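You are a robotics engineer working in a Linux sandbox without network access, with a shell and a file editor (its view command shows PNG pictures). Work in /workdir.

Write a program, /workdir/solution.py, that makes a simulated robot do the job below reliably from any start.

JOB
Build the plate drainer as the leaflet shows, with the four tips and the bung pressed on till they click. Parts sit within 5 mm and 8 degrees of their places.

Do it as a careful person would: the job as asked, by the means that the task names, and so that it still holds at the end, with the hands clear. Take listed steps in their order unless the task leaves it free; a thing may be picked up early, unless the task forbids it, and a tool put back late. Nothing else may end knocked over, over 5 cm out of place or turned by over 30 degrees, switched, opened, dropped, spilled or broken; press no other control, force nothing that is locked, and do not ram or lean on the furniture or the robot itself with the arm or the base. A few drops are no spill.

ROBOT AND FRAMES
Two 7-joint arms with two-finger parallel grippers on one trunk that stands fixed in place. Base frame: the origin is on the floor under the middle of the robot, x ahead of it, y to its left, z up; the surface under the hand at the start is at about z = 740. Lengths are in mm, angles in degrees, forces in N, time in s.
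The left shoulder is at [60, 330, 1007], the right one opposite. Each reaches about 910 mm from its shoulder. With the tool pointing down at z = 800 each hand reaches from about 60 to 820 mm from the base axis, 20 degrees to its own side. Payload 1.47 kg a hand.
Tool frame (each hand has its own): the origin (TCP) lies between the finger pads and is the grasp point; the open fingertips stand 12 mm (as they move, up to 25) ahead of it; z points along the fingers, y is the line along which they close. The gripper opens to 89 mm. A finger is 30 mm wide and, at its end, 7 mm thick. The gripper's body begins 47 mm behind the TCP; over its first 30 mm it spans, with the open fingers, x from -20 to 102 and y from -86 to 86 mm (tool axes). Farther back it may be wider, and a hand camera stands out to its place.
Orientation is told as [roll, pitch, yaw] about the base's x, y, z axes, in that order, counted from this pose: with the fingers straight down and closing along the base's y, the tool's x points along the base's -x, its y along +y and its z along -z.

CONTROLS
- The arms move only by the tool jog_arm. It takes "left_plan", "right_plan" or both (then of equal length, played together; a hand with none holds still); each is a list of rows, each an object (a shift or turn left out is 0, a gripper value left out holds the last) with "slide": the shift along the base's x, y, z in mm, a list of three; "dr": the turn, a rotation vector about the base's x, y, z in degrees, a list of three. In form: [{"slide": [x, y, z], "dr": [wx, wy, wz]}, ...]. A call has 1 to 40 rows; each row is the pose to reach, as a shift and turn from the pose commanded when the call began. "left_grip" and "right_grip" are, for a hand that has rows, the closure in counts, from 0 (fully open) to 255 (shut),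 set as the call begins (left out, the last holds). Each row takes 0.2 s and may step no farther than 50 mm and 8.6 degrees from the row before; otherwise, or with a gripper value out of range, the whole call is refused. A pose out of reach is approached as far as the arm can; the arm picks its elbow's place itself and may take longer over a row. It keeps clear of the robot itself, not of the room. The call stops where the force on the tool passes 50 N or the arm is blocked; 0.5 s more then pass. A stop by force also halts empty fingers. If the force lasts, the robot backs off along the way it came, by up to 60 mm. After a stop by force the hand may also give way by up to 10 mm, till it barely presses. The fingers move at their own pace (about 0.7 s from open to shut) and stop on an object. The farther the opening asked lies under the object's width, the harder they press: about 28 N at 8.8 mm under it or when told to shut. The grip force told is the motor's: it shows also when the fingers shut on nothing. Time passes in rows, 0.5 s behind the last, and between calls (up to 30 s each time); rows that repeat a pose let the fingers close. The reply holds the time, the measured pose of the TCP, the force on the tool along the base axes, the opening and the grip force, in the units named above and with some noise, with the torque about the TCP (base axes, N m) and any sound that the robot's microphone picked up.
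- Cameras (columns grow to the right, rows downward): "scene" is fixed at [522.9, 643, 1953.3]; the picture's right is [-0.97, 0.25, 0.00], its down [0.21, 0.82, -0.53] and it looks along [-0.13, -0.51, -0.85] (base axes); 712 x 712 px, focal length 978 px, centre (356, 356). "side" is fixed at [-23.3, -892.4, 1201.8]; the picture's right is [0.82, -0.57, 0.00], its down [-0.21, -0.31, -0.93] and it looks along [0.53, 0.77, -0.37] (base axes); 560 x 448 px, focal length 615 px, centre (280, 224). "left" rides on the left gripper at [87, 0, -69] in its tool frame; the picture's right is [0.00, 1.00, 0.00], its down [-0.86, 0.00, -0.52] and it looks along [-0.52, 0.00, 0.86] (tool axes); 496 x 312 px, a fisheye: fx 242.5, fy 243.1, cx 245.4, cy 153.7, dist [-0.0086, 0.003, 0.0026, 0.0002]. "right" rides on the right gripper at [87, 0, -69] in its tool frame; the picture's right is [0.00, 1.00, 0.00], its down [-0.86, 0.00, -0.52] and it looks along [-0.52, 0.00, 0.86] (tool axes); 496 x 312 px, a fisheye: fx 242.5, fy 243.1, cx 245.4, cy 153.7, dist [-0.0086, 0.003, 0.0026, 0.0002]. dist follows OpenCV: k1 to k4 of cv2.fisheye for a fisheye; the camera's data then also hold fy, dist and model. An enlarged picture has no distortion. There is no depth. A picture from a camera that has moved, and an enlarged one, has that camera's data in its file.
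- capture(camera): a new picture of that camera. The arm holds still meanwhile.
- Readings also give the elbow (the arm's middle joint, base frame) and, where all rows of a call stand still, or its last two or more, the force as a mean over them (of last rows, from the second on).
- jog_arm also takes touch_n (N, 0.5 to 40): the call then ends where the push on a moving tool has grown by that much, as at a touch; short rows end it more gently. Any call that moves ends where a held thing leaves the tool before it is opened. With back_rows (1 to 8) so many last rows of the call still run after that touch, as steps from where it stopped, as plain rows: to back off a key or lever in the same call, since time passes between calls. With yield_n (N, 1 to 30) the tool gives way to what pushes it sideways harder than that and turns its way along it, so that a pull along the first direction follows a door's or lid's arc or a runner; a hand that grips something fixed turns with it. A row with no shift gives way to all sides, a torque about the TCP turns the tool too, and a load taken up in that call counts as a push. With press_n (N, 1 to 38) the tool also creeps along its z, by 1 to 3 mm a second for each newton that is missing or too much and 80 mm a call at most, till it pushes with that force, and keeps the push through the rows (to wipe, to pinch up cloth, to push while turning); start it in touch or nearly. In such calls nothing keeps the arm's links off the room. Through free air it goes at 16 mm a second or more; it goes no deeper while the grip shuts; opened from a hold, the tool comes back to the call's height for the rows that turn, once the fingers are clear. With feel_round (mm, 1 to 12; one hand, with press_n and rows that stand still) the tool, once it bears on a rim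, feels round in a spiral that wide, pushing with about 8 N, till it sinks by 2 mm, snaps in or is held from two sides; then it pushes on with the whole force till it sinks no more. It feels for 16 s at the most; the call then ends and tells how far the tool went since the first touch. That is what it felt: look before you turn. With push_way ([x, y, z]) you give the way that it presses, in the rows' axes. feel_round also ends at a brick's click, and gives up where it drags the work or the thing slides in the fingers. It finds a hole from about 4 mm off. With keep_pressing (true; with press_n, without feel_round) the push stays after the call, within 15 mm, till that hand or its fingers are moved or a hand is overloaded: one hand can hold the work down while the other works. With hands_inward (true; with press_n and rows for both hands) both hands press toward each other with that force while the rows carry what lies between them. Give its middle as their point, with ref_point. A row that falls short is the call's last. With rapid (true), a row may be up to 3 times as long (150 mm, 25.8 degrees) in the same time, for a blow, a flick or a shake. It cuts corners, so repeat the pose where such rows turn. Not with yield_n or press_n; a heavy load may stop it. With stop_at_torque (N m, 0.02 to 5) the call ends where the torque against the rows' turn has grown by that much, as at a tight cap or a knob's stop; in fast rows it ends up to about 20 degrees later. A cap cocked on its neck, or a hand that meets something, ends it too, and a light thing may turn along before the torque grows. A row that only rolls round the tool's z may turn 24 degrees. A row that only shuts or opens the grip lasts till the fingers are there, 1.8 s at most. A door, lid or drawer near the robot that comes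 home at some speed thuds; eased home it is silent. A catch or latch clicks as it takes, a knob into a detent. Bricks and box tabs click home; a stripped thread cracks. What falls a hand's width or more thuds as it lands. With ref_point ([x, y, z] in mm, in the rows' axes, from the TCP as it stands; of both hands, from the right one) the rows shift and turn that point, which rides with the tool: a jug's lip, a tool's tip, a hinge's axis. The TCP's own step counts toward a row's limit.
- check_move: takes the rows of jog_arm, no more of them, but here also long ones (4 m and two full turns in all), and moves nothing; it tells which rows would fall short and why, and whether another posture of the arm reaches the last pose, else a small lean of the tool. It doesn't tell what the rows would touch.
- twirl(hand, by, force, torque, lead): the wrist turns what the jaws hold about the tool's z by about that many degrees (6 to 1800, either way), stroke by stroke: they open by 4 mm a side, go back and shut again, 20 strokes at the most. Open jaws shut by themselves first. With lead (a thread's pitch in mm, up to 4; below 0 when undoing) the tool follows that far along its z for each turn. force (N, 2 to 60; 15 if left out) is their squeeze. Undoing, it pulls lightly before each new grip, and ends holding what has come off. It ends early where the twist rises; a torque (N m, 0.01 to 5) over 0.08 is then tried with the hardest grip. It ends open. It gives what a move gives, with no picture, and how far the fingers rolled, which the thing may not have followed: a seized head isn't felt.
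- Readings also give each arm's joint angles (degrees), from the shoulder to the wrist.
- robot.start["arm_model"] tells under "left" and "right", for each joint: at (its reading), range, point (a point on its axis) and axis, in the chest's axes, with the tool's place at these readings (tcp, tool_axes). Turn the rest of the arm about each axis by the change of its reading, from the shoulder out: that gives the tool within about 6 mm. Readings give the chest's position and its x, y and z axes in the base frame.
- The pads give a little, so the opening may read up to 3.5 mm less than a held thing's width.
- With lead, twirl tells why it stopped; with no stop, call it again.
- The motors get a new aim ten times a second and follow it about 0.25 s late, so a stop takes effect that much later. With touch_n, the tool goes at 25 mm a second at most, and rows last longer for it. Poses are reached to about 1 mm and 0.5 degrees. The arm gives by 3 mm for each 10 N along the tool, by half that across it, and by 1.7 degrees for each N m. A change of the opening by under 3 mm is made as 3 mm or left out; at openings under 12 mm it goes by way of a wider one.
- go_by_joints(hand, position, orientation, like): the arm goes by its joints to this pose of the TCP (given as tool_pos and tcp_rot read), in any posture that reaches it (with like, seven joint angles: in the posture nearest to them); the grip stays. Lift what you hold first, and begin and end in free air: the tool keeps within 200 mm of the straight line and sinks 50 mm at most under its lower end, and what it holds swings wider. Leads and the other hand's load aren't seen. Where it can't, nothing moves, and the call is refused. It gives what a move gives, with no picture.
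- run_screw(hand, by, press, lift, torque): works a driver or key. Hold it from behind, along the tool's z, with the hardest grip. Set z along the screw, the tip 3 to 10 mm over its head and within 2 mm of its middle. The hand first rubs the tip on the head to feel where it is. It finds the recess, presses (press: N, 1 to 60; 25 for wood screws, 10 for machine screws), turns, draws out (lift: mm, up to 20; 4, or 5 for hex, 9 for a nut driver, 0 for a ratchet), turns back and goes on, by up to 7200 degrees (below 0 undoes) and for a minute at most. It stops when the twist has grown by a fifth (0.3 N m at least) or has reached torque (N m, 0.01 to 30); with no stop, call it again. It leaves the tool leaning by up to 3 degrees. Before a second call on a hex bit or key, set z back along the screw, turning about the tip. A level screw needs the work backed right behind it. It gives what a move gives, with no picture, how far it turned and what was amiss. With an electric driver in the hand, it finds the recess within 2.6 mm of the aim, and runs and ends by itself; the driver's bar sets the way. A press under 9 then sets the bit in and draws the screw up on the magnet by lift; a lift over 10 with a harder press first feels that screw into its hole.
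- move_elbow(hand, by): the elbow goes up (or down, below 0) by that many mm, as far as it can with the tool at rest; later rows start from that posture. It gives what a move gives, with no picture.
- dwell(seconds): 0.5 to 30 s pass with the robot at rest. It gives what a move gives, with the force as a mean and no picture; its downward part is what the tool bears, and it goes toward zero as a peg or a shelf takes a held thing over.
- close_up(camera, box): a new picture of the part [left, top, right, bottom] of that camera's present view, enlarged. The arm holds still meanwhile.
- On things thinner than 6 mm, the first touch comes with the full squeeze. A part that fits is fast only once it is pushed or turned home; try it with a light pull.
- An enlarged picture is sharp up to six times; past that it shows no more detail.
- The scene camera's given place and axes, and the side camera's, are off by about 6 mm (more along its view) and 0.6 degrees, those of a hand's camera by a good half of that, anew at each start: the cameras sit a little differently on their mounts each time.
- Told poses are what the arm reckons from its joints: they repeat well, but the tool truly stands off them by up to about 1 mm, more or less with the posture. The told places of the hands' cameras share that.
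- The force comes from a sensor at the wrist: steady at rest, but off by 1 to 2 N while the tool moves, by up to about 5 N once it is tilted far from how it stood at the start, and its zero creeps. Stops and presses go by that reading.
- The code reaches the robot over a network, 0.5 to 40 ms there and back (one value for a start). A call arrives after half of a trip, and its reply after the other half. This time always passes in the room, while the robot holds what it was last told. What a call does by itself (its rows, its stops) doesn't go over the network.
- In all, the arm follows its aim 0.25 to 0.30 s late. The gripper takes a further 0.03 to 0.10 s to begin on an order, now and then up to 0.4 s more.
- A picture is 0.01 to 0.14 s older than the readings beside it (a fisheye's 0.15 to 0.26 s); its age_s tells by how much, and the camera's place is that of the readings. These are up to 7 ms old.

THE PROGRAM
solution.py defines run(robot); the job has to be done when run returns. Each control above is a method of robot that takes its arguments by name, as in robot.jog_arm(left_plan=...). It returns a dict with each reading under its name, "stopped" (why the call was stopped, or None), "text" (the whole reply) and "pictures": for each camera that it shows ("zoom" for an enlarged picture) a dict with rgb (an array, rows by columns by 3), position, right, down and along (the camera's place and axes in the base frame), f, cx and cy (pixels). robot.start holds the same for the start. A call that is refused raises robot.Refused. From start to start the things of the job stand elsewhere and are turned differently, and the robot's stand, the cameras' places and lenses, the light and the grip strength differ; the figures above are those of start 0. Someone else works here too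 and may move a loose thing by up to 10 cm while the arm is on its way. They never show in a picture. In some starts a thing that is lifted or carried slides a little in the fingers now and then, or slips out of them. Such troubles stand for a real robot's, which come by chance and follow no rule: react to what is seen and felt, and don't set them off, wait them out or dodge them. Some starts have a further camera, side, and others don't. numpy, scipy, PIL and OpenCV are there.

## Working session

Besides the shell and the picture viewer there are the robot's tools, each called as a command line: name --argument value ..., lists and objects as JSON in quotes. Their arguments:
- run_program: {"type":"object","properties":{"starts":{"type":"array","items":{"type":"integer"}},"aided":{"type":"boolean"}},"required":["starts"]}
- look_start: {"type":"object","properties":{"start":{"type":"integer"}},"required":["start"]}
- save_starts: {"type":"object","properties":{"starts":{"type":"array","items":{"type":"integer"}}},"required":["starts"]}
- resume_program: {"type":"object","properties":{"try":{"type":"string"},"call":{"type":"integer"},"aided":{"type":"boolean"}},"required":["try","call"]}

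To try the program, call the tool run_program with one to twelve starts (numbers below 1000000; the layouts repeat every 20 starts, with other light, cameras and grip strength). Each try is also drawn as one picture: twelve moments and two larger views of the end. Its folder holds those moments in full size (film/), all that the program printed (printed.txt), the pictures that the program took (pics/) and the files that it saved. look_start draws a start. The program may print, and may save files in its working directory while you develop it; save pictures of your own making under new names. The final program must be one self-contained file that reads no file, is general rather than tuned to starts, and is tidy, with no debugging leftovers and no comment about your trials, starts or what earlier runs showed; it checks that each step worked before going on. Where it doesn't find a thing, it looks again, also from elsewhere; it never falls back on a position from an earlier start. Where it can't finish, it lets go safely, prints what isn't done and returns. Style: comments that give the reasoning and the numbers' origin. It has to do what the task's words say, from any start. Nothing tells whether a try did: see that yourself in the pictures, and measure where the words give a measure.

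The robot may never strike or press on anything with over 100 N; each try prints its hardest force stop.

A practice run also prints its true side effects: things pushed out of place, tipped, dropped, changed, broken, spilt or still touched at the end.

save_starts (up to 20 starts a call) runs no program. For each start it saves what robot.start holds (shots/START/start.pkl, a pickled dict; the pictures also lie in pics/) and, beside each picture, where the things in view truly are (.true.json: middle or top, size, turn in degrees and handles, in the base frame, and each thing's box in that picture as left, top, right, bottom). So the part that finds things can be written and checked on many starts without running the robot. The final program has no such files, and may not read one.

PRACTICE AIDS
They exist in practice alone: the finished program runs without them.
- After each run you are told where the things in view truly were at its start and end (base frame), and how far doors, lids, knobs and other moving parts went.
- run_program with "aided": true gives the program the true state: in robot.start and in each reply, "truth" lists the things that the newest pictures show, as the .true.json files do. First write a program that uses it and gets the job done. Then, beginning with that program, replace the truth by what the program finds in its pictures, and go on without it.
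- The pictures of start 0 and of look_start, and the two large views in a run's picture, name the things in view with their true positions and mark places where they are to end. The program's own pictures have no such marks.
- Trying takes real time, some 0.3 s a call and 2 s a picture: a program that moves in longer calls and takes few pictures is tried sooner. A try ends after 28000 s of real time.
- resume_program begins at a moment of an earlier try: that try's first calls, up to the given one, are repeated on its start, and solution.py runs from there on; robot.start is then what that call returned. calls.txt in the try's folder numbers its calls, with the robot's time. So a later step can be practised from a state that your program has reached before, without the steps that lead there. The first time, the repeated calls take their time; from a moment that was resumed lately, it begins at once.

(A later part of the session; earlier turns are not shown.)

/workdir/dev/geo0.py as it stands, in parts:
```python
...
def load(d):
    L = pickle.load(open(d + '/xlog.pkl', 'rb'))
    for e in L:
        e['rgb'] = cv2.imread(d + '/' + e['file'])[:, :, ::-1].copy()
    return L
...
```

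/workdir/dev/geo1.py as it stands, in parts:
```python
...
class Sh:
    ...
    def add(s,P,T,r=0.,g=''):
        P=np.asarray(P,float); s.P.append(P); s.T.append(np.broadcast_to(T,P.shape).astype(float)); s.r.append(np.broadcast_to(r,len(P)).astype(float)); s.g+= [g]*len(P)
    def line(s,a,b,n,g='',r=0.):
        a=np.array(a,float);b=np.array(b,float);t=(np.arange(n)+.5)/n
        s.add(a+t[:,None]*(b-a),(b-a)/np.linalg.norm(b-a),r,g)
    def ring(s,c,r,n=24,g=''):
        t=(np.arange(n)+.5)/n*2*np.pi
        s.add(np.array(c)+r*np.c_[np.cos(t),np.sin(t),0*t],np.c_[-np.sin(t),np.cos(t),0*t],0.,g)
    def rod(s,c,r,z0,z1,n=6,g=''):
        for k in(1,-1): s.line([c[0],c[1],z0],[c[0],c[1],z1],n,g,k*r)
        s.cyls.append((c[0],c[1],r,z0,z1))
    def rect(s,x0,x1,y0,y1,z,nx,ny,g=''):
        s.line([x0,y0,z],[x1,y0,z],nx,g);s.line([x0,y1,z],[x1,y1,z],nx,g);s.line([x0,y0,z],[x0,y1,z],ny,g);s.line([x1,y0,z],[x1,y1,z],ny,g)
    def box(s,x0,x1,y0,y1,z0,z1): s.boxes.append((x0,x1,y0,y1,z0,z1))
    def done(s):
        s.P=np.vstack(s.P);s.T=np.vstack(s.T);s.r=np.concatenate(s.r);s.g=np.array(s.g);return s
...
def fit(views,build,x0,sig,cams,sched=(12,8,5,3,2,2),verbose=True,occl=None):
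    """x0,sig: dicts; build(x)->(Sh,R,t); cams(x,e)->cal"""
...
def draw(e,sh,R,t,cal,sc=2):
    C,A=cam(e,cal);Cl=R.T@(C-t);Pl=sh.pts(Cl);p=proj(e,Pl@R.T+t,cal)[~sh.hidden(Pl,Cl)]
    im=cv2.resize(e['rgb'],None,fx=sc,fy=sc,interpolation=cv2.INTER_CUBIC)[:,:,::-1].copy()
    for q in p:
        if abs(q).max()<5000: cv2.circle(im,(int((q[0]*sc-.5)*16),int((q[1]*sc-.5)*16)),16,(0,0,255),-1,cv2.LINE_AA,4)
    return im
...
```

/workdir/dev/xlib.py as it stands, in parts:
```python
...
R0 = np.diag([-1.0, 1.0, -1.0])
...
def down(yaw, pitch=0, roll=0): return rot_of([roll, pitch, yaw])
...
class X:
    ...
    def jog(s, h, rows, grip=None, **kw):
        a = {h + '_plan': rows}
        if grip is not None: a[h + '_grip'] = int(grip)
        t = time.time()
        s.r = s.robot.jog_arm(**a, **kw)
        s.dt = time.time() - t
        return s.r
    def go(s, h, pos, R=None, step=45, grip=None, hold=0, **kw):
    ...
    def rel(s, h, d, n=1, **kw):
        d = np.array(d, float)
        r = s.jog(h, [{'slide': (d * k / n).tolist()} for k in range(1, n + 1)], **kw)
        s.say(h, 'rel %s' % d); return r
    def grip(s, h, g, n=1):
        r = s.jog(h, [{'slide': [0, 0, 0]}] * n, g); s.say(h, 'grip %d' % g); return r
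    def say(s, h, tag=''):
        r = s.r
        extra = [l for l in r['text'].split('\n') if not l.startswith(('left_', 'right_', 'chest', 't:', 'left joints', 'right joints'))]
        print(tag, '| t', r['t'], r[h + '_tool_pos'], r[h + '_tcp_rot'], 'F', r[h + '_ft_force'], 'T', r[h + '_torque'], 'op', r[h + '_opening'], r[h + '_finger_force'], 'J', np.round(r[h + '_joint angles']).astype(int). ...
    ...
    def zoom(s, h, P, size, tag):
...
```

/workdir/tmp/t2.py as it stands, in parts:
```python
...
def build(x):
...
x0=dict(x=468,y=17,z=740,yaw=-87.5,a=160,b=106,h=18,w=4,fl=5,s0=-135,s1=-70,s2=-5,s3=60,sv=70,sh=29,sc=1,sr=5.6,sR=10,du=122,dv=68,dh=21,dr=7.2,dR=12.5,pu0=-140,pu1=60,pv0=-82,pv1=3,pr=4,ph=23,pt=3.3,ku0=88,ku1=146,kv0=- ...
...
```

View /workdir/tmp/a.png

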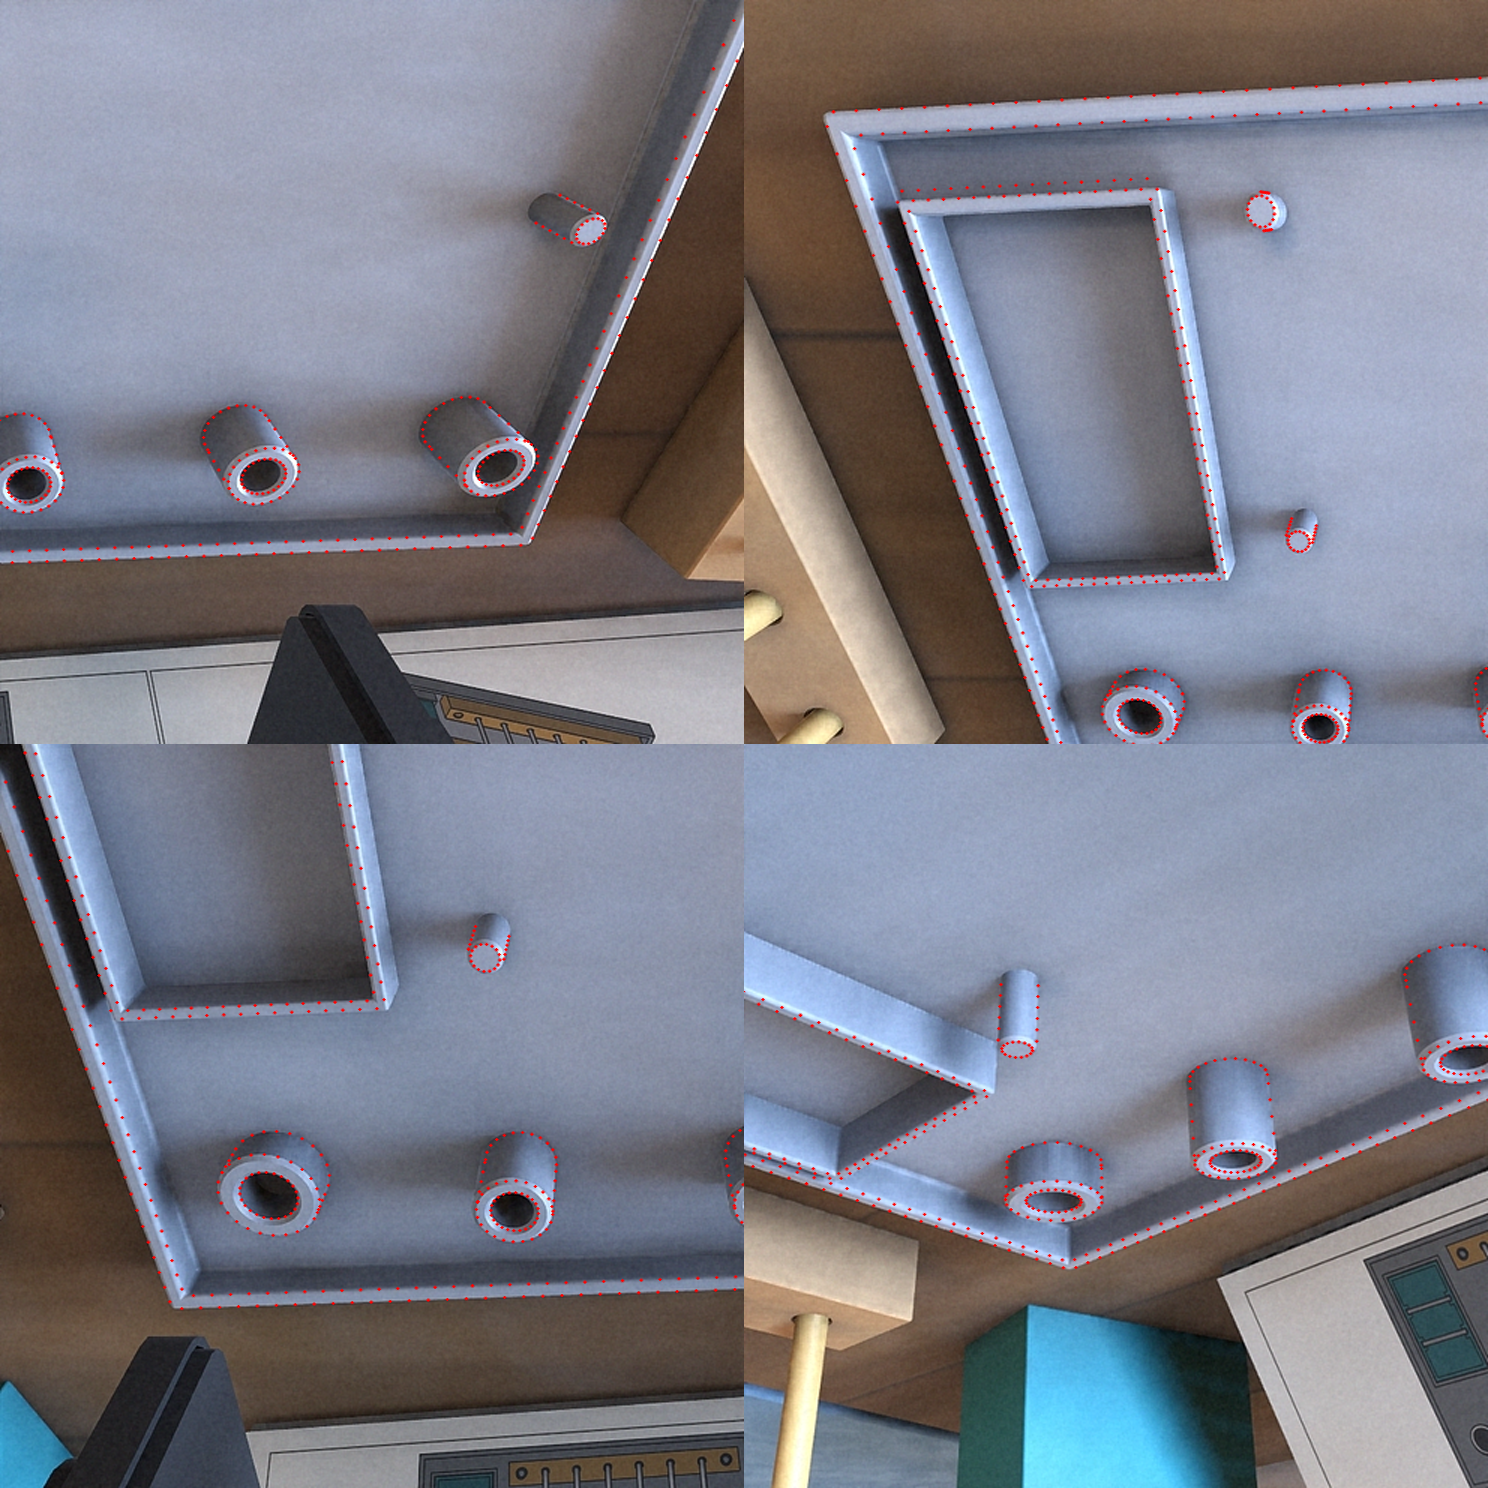

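```bash
cd /workdir; cat >> tmp/t2.py <<'EOF'
x.update(ku0=87.5,ku1=145.5,kv0=-85,kv1=13,kw=3,sr=5.4,sh=28.6)
x,M=fit(V,build,x,sig,cams,sched=(3,2,2,2))
pickle.dump(x,open('tmp/basefit.pkl','wb'))
V=[e for e in L if e['tag'].startswith('Lbase')]
for k in x:
    if k[0] in 'c_': x[k]=0
s1={k:(v if k[0]=='c' else 0) for k,v in sig.items()}
x,M=fit(V,build,x,s1,cams,sched=(30,22,18,14,10,8,6))
s1={k:(v if k[0] in 'c_' or k in('x','y','yaw','z') else 0) for k,v in sig.items()}
x,M=fit(V,build,x,s1,cams,sched=(6,5,4,3,2,2))
pickle.dump(x,open('tmp/basefitL.pkl','wb'))
EOF
python3 tmp/t2.py | tail -9
cat > tmp/t3.py <<'EOF'
import sys; sys.path.insert(0,'dev')
from geo1 import *
L=load('runs/004_start4')
cR=pickle.load(open('tmp/basefit.pkl','rb'));cL=pickle.load(open('tmp/basefitL.pkl','rb'))
CAL={'right':np.array([cR['c%d'%k] for k in range(6)]),'left':np.array([cL['c%d'%k] for k in range(6)])}
def cams(x,e): return CAL[e['hand']]+np.array([x.get('_%s_%d'%(e['tag'][-1],k),0) for k in range(6)])
IM=[]
def do(tags,build,x0,free,sched=(25,18,12,8),sched2=(8,6,4,3,2,2),fixed=()):
    V=[e for e in L if e['tag'] in tags];print('=====',tags)
    sig={k:3 for k in x0 if k not in fixed}
    for v in range(3):
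        for k in range(3): x0['_%d_%d'%(v,k)]=0;sig['_%d_%d'%(v,k)]=.25
    x,M=fit(V,build,x0,{k:5 for k in free},cams,sched,False)
    x,M=fit(V,build,x,sig,cams,sched2)
    for e in V[:2]: IM.append(draw(e,*build(x),cams(x,e),1))
    return x
def pose(x): return Rot.from_euler('xyz',[x.get('rx',0),x.get('ry',0),x['yaw']],degrees=True).as_matrix(),np.array([x['x'],x['y'],x.get('z',740.3)])
def rail(x):
    s=Sh();a,b,h=x['a'],x['b'],x['h'];s.rect(-a,a,-b,b,h,60,8,'top');s.box(-a,a,-b,b,0,h);s.rect(-a,a,-b,b,0,60,8,'foot')
    for u in(-1,1): s.ring([u*x['e'],0,h-x['ch']],x['R'],24,'big');s.ring([u*x['e'],0,h],x['R2'],24,'big2')
    for k in range(6): s.ring([(k-2.5)*x['p'],0,h-x['ch']],x['r'],24,'small');s.ring([(k-2.5)*x['p'],0,h],x['r2'],24,'small2')
    return (s.done(),*pose(x))
do(['railend0','railend1','railend2','rail0','rail1','rail2'],rail,dict(x=264,y=-120,yaw=-100,a=110,b=11,h=22,e=98,ch=.8,R=4.6,R2=5.4,p=30,r=3,r2=3.8),('x','y','yaw'))
def holder(x):
    s=Sh();a,b,h,w=x['a'],x['b'],x['h'],x['w'];s.rect(-a,a,-b,b,h,14,24,'top');s.rect(-a+w,a-w,-b+w,b-w,h,14,24,'in');s.rect(-a,a,-b,b,0,14,24,'foot')
    for u in(-a,a):
        for v in(-b,b): s.line([u,v,0],[u,v,h],20,'up')
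    s.box(-a,-a+w,-b,b,0,h);s.box(a-w,a,-b,b,0,h);s.box(-a,a,-b,-b+w,0,h);s.box(-a,a,b-w,b,0,h);s.box(-a,a,-b,b,0,3)
    return (s.done(),*pose(x))
xh=do(['holder0','holder1','holder2'],holder,dict(x=681,y=-219,yaw=106,a=28,b=48,h=88,w=3),('x','y','yaw'))
def div(x):
    s=Sh();a,b,h=x['a'],x['b'],x['h']
    s.rect(-a,a,-b,b,h,14,14,'top');s.box(-a,a,-b,b,0,h);s.rect(-a,a,-b,b,0,14,14,'foot')
    for c in(x['c0'],x['c1']):
        w,t,H=x['w'],x['t'],x['H'];s.rect(-w,w,c-t,c+t,H,14,2,'dtop');s.box(-w,w,c-t,c+t,4,H)
        for u in(-w,w):
            for v in(-t,t): s.line([u,c+v,h],[u,c+v,H],14,'up')
    return (s.done(),*pose(x))
do(['div0','div1','div2'],div,dict(x=379,y=-313,yaw=-83,a=32,b=30,h=22,c0=-18,c1=18,w=24,t=2,H=106),('x','y','yaw','a','b','h'))
def prong(x):
    s=Sh();a,b,h=x['a'],x['b'],x['h']
    s.rect(-a,a,-b,b,h,8,40,'top');s.box(-a,a,-b,b,0,h);s.rect(-a,a,-b,b,0,8,40,'foot')
    for k in range(4):
        c=(0,(k-1.5)*x['p']);s.rod(c,x['R'],h,x['sh']-x['ch'],14,'rod');s.rod(c,x['r'],x['sh'],x['H']-1,4,'spig');s.ring([*c,x['H']],x['rt'],16,'ptop');s.ring([*c,x['sh']-x['ch']],x['R'],16,'shoulder');s.ring([*c,h],x['hr'],16,'hole')
    return (s.done(),*pose(x))
do(['prong1','ptop1','prong0','prong2','ptop0','ptop2'],prong,dict(x=472,y=-210,yaw=-87.5,a=16,b=88,h=22,p=44,R=5,r=3.5,sh=108,ch=.5,H=118,rt=2.5,hr=5.7),('x','y','yaw','a','b','h'))
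def hoop(x):
    s=Sh();a,b,h=x['a'],x['b'],x['h']
    s.rect(-a,a,-b,b,h,40,24,'top');s.box(-a,a,-b,b,0,h);s.rect(-a,a,-b,b,0,40,24,'foot')
    for k in range(6):
        u=(k-2.5)*x['p'];R=x['R'];t=(np.arange(30)+.5)/30*np.pi
        for sg in(1,-1):
            s.ring([u,sg*R,h],x['hr'],12,'hole');s.rod((u,sg*R),x['r'],h,x['H']-R,8,'leg')
            s.add(np.c_[u+0*t,R*np.cos(t),x['H']-R+R*np.sin(t)],np.c_[0*t,-np.sin(t),np.cos(t)],sg*x['r'],'arch')
    return (s.done(),*pose(x))
do(['hoop0','hoopn1','hoopn0','hoop1','hoop2','hoopn2'],hoop,dict(x=474,y=284.5,yaw=-3,a=101,b=55,h=22,p=34,R=42,r=2.5,H=108.5,hr=3.2),('x','y','yaw','a','b','h'),(12,10,8,6),(5,4,3,2,2))
while len(IM)%4: IM.append(IM[0]*0)
cv2.imwrite('tmp/a.png',np.vstack([np.hstack(IM[k:k+4]) for k in range(0,len(IM),4)]))
EOF
python3 tmp/t3.py
```

```text
n 8430 median |r| px 0.28
x=469.08(0.23), y=16.44(0.22), z=740.75(0.73), yaw=-87.49(0.12), a=159.99(0.23), b=106.00(0.16), h=15.29(0.48), w=4.58(0.04), fl=4.90(0.49), s0=-132.73(0.23), s1=-68.57(0.13), s2=-4.55(0.08), s3=59.50(0.12), sv=67.85(0.12), sh=27.73(0.49), sr=5.89(0.05), sR=9.50(0.04), du=124.28(0.21), dv=68.13(0.13), dh=16.74(0.49), dr=7.43(0.07), dR=12.97(0.07), pu0=-136.24(0.22), pu1=60.25(0.12), pv0=-82.13(0.15), pv1=2.05(0.06), pr=4.01(0.05), ph=22.06(0.48), pt=3.19(0.04), ku0=87.14(0.15), ku1=146.01(0.24), kv0=-85.74(0.16), kv1=13.14(0.08), kh=17.74(0.49), kw=2.10(0.06), c0=-3.82(0.30), c1=-4.50(0.45), c2=1.44(0.76), c3=-0.07(0.03), c4=-0.24(0.07), c5=-0.12(0.10)
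{'dfoot': (131, 0.28), 'dhole': (216, 0.15), 'drod': (74, 0.41), 'dtop': (214, 0.16), 'foot': (50, 0.08), 'peg': (398, 0.32), 'pegtop': (617, 0.18), 'pin': (825, 0.26), 'pout': (831, 0.22), 'rim': (1318, 0.17), 'rimin': (1354, 0.26), 'sfoot': (418, 0.59), 'shole': (835, 0.64), 'srod': (310, 0.38), 'stop': (839, 0.6)}
n 5959 median |r| px 0.91
c0=0.56(0.09), c1=-1.73(0.06), c2=3.49(0.04), c3=-0.16(0.01), c4=0.71(0.02), c5=-0.42(0.01)
{'dfoot': (125, 0.65), 'dhole': (177, 0.93), 'drod': (67, 0.53), 'dtop': (176, 0.63), 'foot': (299, 0.72), 'peg': (325, 1.13), 'pegtop': (451, 0.87), 'pin': (515, 0.97), 'pout': (514, 1.04), 'rim': (896, 0.73), 'rimin': (951, 0.83), 'sfoot': (281, 0.92), 'shole': (492, 1.25), 'srod': (209, 1.1), 'stop': (481, 1.44)}
n 5840 median |r| px 0.45
x=467.41(0.55), y=15.31(0.39), z=741.25(0.80), yaw=-87.54(0.13), c0=-0.87(0.49), c1=-1.40(0.62), c2=3.01(0.73), c3=-0.17(0.03), c4=0.72(0.08), c5=-0.54(0.11)
{'dfoot': (122, 0.37), 'dhole': (181, 0.3), 'drod': (68, 0.27), 'dtop': (177, 0.29), 'foot': (302, 0.43), 'peg': (320, 0.44), 'pegtop': (440, 0.33), 'pin': (462, 0.47), 'pout': (485, 0.53), 'rim': (910, 0.3), 'rimin': (931, 0.44), 'sfoot': (288, 0.57), 'shole': (465, 0.68), 'srod': (217, 0.59), 'stop': (472, 0.71)}
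===== ['railend0', 'railend1', 'railend2', 'rail0', 'rail1', 'rail2']
n 1483 median |r| px 0.21
x=264.48(0.15), y=-120.91(0.17), yaw=-100.49(0.03), a=110.46(0.18), b=11.02(0.03), h=20.74(0.26), e=97.86(0.16), ch=0.80(3.00), R=4.60(3.00), R2=4.46(0.06), p=29.96(0.05), r=3.00(3.00), r2=2.96(0.04)
{'big2': (211, 0.24), 'foot': (193, 0.27), 'small2': (538, 0.18), 'top': (541, 0.21)}
===== ['holder0', 'holder1', 'holder2']
n 627 median |r| px 0.40
x=681.12(0.18), y=-220.43(0.17), yaw=106.09(0.08), a=27.90(0.08), b=47.74(0.10), h=86.52(0.27), w=2.65(0.07)
{'foot': (65, 0.79), 'in': (228, 0.51), 'top': (227, 0.43), 'up': (107, 0.23)}
===== ['div0', 'div1', 'div2']
n 523 median |r| px 0.33
x=379.83(0.18), y=-313.96(0.17), yaw=-83.50(0.11), a=32.04(0.14), b=29.98(0.12), h=22.16(0.42), c0=-17.88(0.12), c1=18.15(0.12), w=23.96(0.09), t=1.89(0.04), H=104.37(0.23)
{'dtop': (187, 0.4), 'foot': (41, 0.26), 'top': (115, 0.26), 'up': (180, 0.33)}
===== ['prong1', 'ptop1', 'prong0', 'prong2', 'ptop0', 'ptop2']
n 1245 median |r| px 0.22
x=472.71(0.16), y=-211.30(0.16), yaw=-87.69(0.03), a=19.99(0.06), b=89.98(0.22), h=24.46(0.40), p=44.11(0.09), R=5.03(0.02), r=3.43(0.04), sh=107.70(2.12), ch=0.80(2.12), H=116.93(0.20), rt=2.39(0.03), hr=4.97(0.14)
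{'foot': (46, 0.28), 'hole': (79, 0.3), 'ptop': (206, 0.23), 'rod': (326, 0.22), 'shoulder': (158, 0.19), 'spig': (95, 0.3), 'top': (335, 0.22)}
===== ['hoop0', 'hoopn1', 'hoopn0', 'hoop1', 'hoop2', 'hoopn2']
n 3839 median |r| px 0.35
x=473.86(0.25), y=283.32(0.21), yaw=-3.19(0.03), a=100.10(0.27), b=55.71(0.16), h=26.62(0.51), p=34.09(0.09), R=42.08(0.11), r=2.38(0.02), H=106.68(0.32), hr=3.52(0.05)
{'arch': (1573, 0.4), 'foot': (156, 0.73), 'hole': (571, 0.24), 'leg': (945, 0.32), 'top': (594, 0.36)}
```

View /workdir/tmp/a.png

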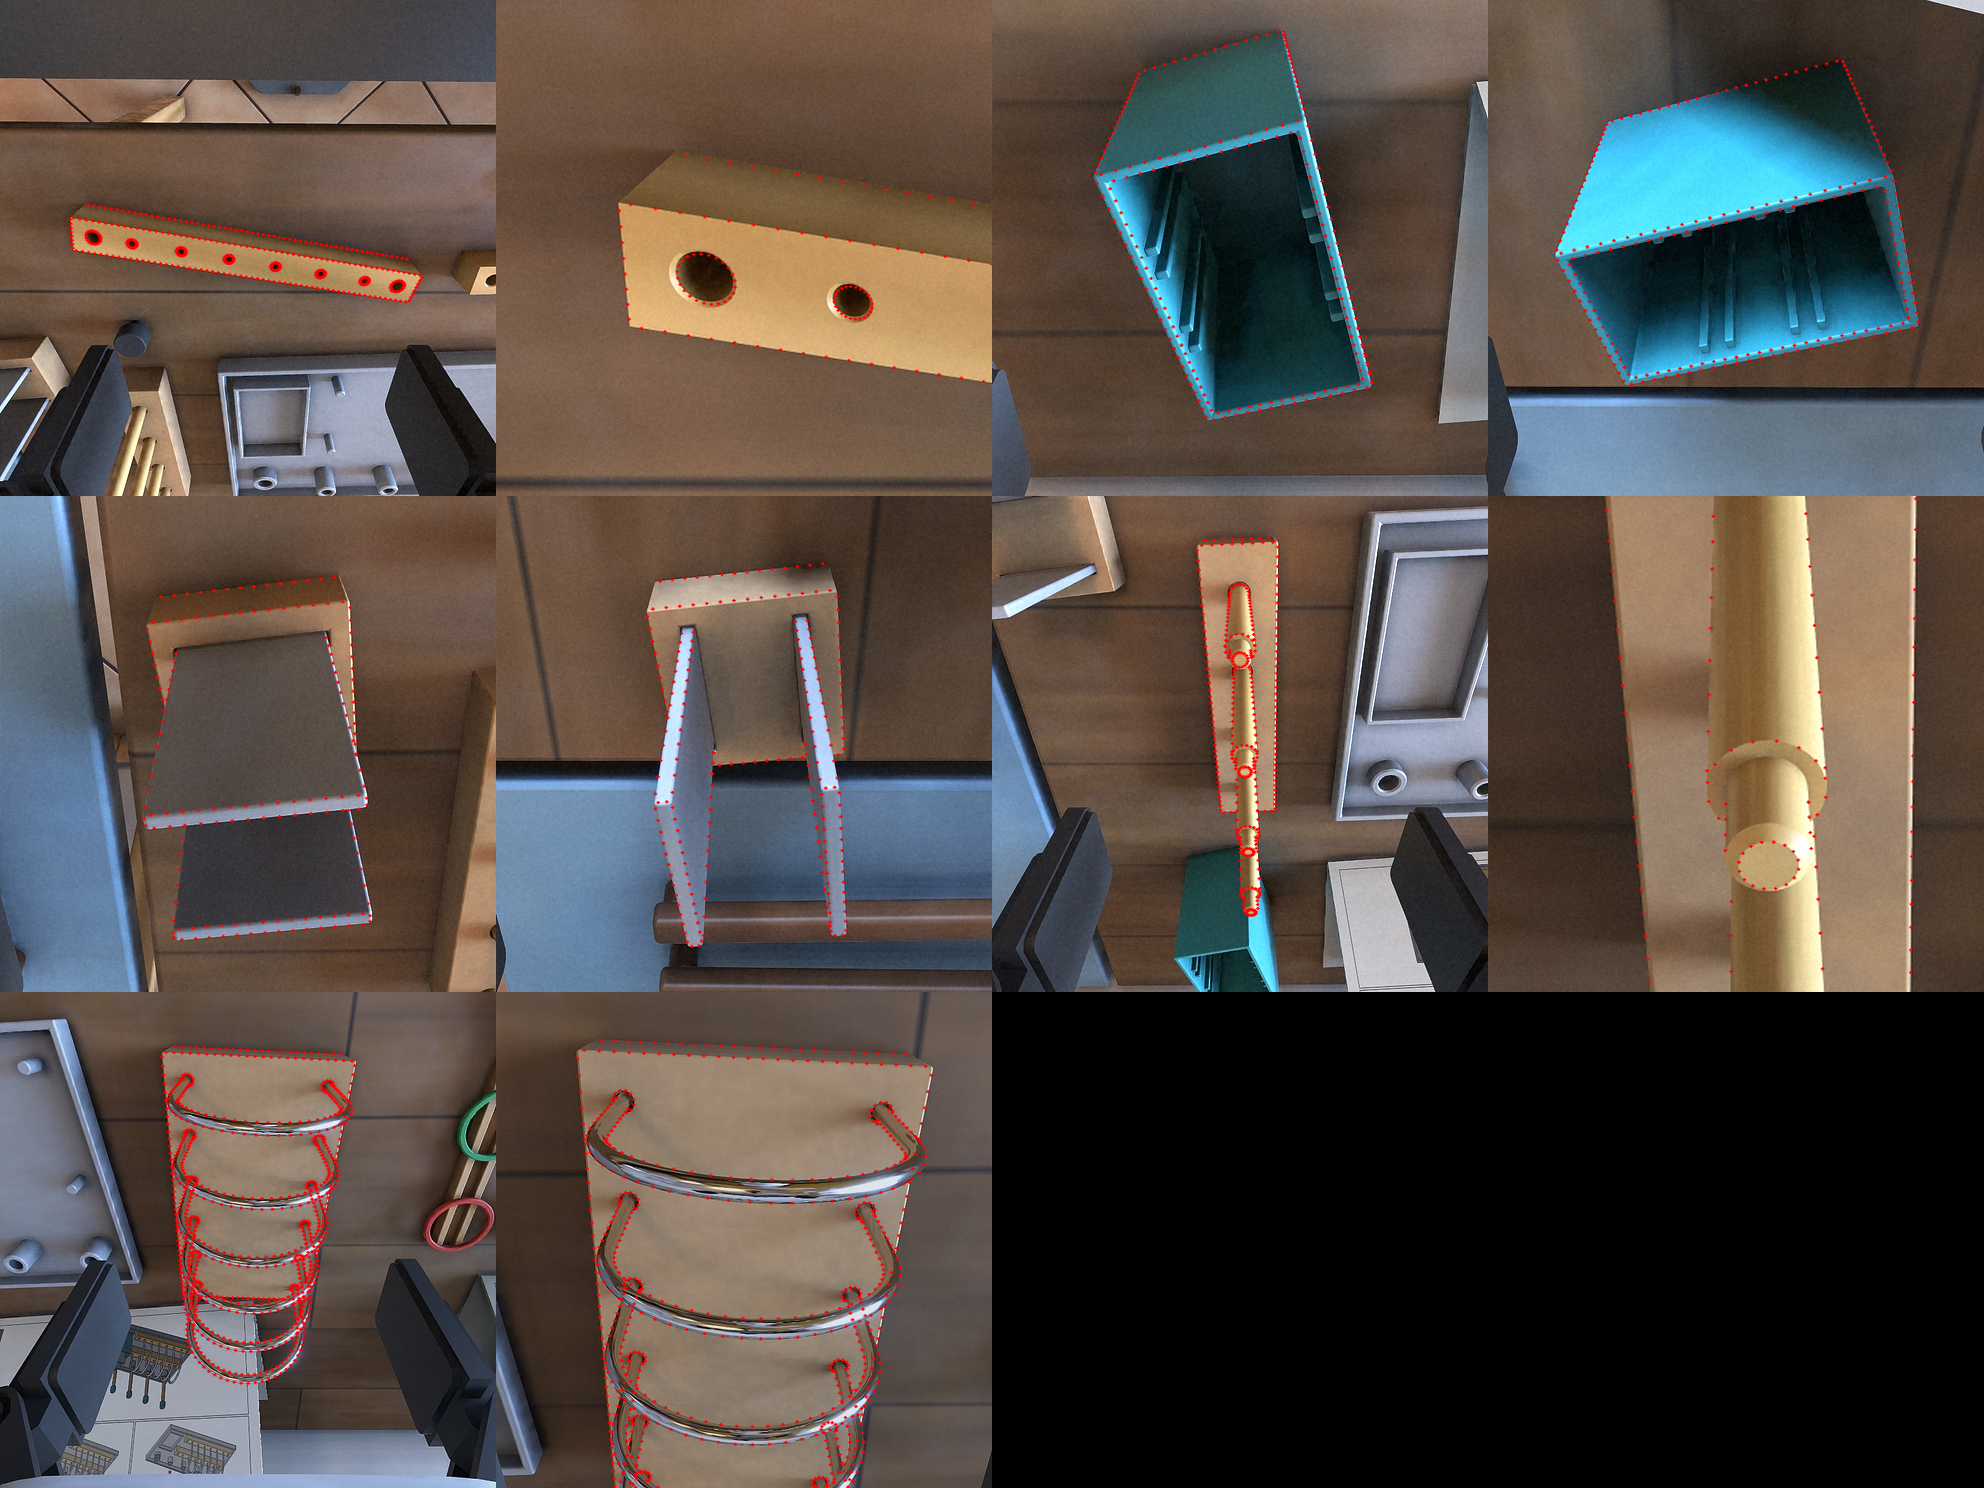

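```bash
cd /workdir; cat >> dev/xlib.py <<'EOF'
def fly(x, h, pos, yaw, pitch=0, hold=2, grip=None):
    """Straight line with the yaw unwrapped about the shoulder's bearing."""
    sg = 1 if h == 'left' else -1
    p, R = x.pose(h); pos = np.array(pos, float)
    az = lambda q: np.degrees(np.arctan2(q[1] - sg * 330, q[0] - 60))
    e = Rot.from_matrix(R @ R0).as_euler('xyz', degrees=True)
    un = lambda y, q: az(q) + sg * ((sg * (y - az(q)) + 25) % 360 - 25)
    y0, y1 = un(e[2], p), un(yaw, pos)
    n = int(max(1, np.ceil(np.linalg.norm(pos - p) / 45), np.ceil((abs(y1 - y0) + abs(pitch - e[1])) / 8)))
    ks = list(range(1, n + 1))
    while ks:
        part, ks = ks[:20], ks[20:]
        q, Rq = x.pose(h)
        rows = [{'slide': (p + (pos - p) * k / n - q).tolist(), 'dr': Rot.from_matrix(down(y0 + (y1 - y0) * k / n, e[1] + (pitch - e[1]) * k / n, e[0] * (1 - k / n)) @ Rq.T).as_rotvec(degrees=True).tolist()} for k in part]
        if not ks: rows += [rows[-1]] * hold
        x.jog(h, rows, grip)
    x.say(h, 'fly %s %d' % (np.round(pos), yaw))
EOF
cat > dev/e3.py <<'EOF'
def run(robot):
    x = X(robot)
    b = [t for t in robot.start['truth'] if t['name'] == 'drip base'][0]
    pickle.dump(b, open('base.pkl', 'wb'))
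    B = np.array(b['centre']); a = np.radians(b['yaw']); ex = np.array([np.cos(a), np.sin(a), 0]); ey = np.array([-np.sin(a), np.cos(a), 0])
    for h, o, sg in (('right', 'left', -1), ('left', 'right', 1)):
        fly(x, o, [350, -sg * 480, 1020], -sg * 60)
        for k, (yaw, z, ahead) in enumerate(((0, 900, 0), (90, 900, 0), (180, 900, 0), (60, 1000, 0))):
            yaw *= sg
            f = np.array([np.cos(np.radians(yaw)), np.sin(np.radians(yaw)), 0])
            fly(x, h, np.r_[B[:2], z] - f * ahead, yaw)
            for u in (-80, 80):
                x.zoom(h, B + ex * u, 230, '%sbase%d' % (h[0], k))
        fly(x, h, np.r_[B[:2] - [50, 0], 830], 0)
        x.box(h, [90, 180, 210, 300], h[0] + 'fingerL'); x.box(h, [290, 180, 410, 300], h[0] + 'fingerR')
        x.grip(h, 150, 2); x.box(h, [180, 170, 315, 305], h[0] + 'half')
        x.grip(h, 255, 2); x.box(h, [180, 170, 315, 305], h[0] + 'shut')
        T = np.r_[B[:2] - ey[:2] * 20 - ex[:2] * 40, 790]
        fly(x, h, T, 0)
        if h == 'right':
            for i in range(5): x.go(h, T, down(0), hold=i % 2 * 2)
            for d in ([.2, 0, 0], [.2, 0, 0], [.2, 0, 0], [-.2, 0, 0], [-.2, 0, 0], [-.2, 0, 0], [0, .5, 0], [0, .5, 0], [0, -.5, 0], [0, -.5, 0], [0, 0, -3], [0, 0, -3], [0, 0, 6], [0, 0, 0], [0, 0, 0]):
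                x.rel(h, d)
        for g in (255, 210, 150, 90, 0):
            x.grip(h, g, 2)
            x.rel(h, [0, 0, -40], 20, touch_n=3)
            x.r = robot.dwell(seconds=0.5); x.say(h, 'dwell')
            x.rel(h, [0, 0, 12])
        x.rel(h, [0, 0, 180], 4)
EOF
cat dev/xlib.py dev/e3.py > solution.py
```

```text
(no output)
```

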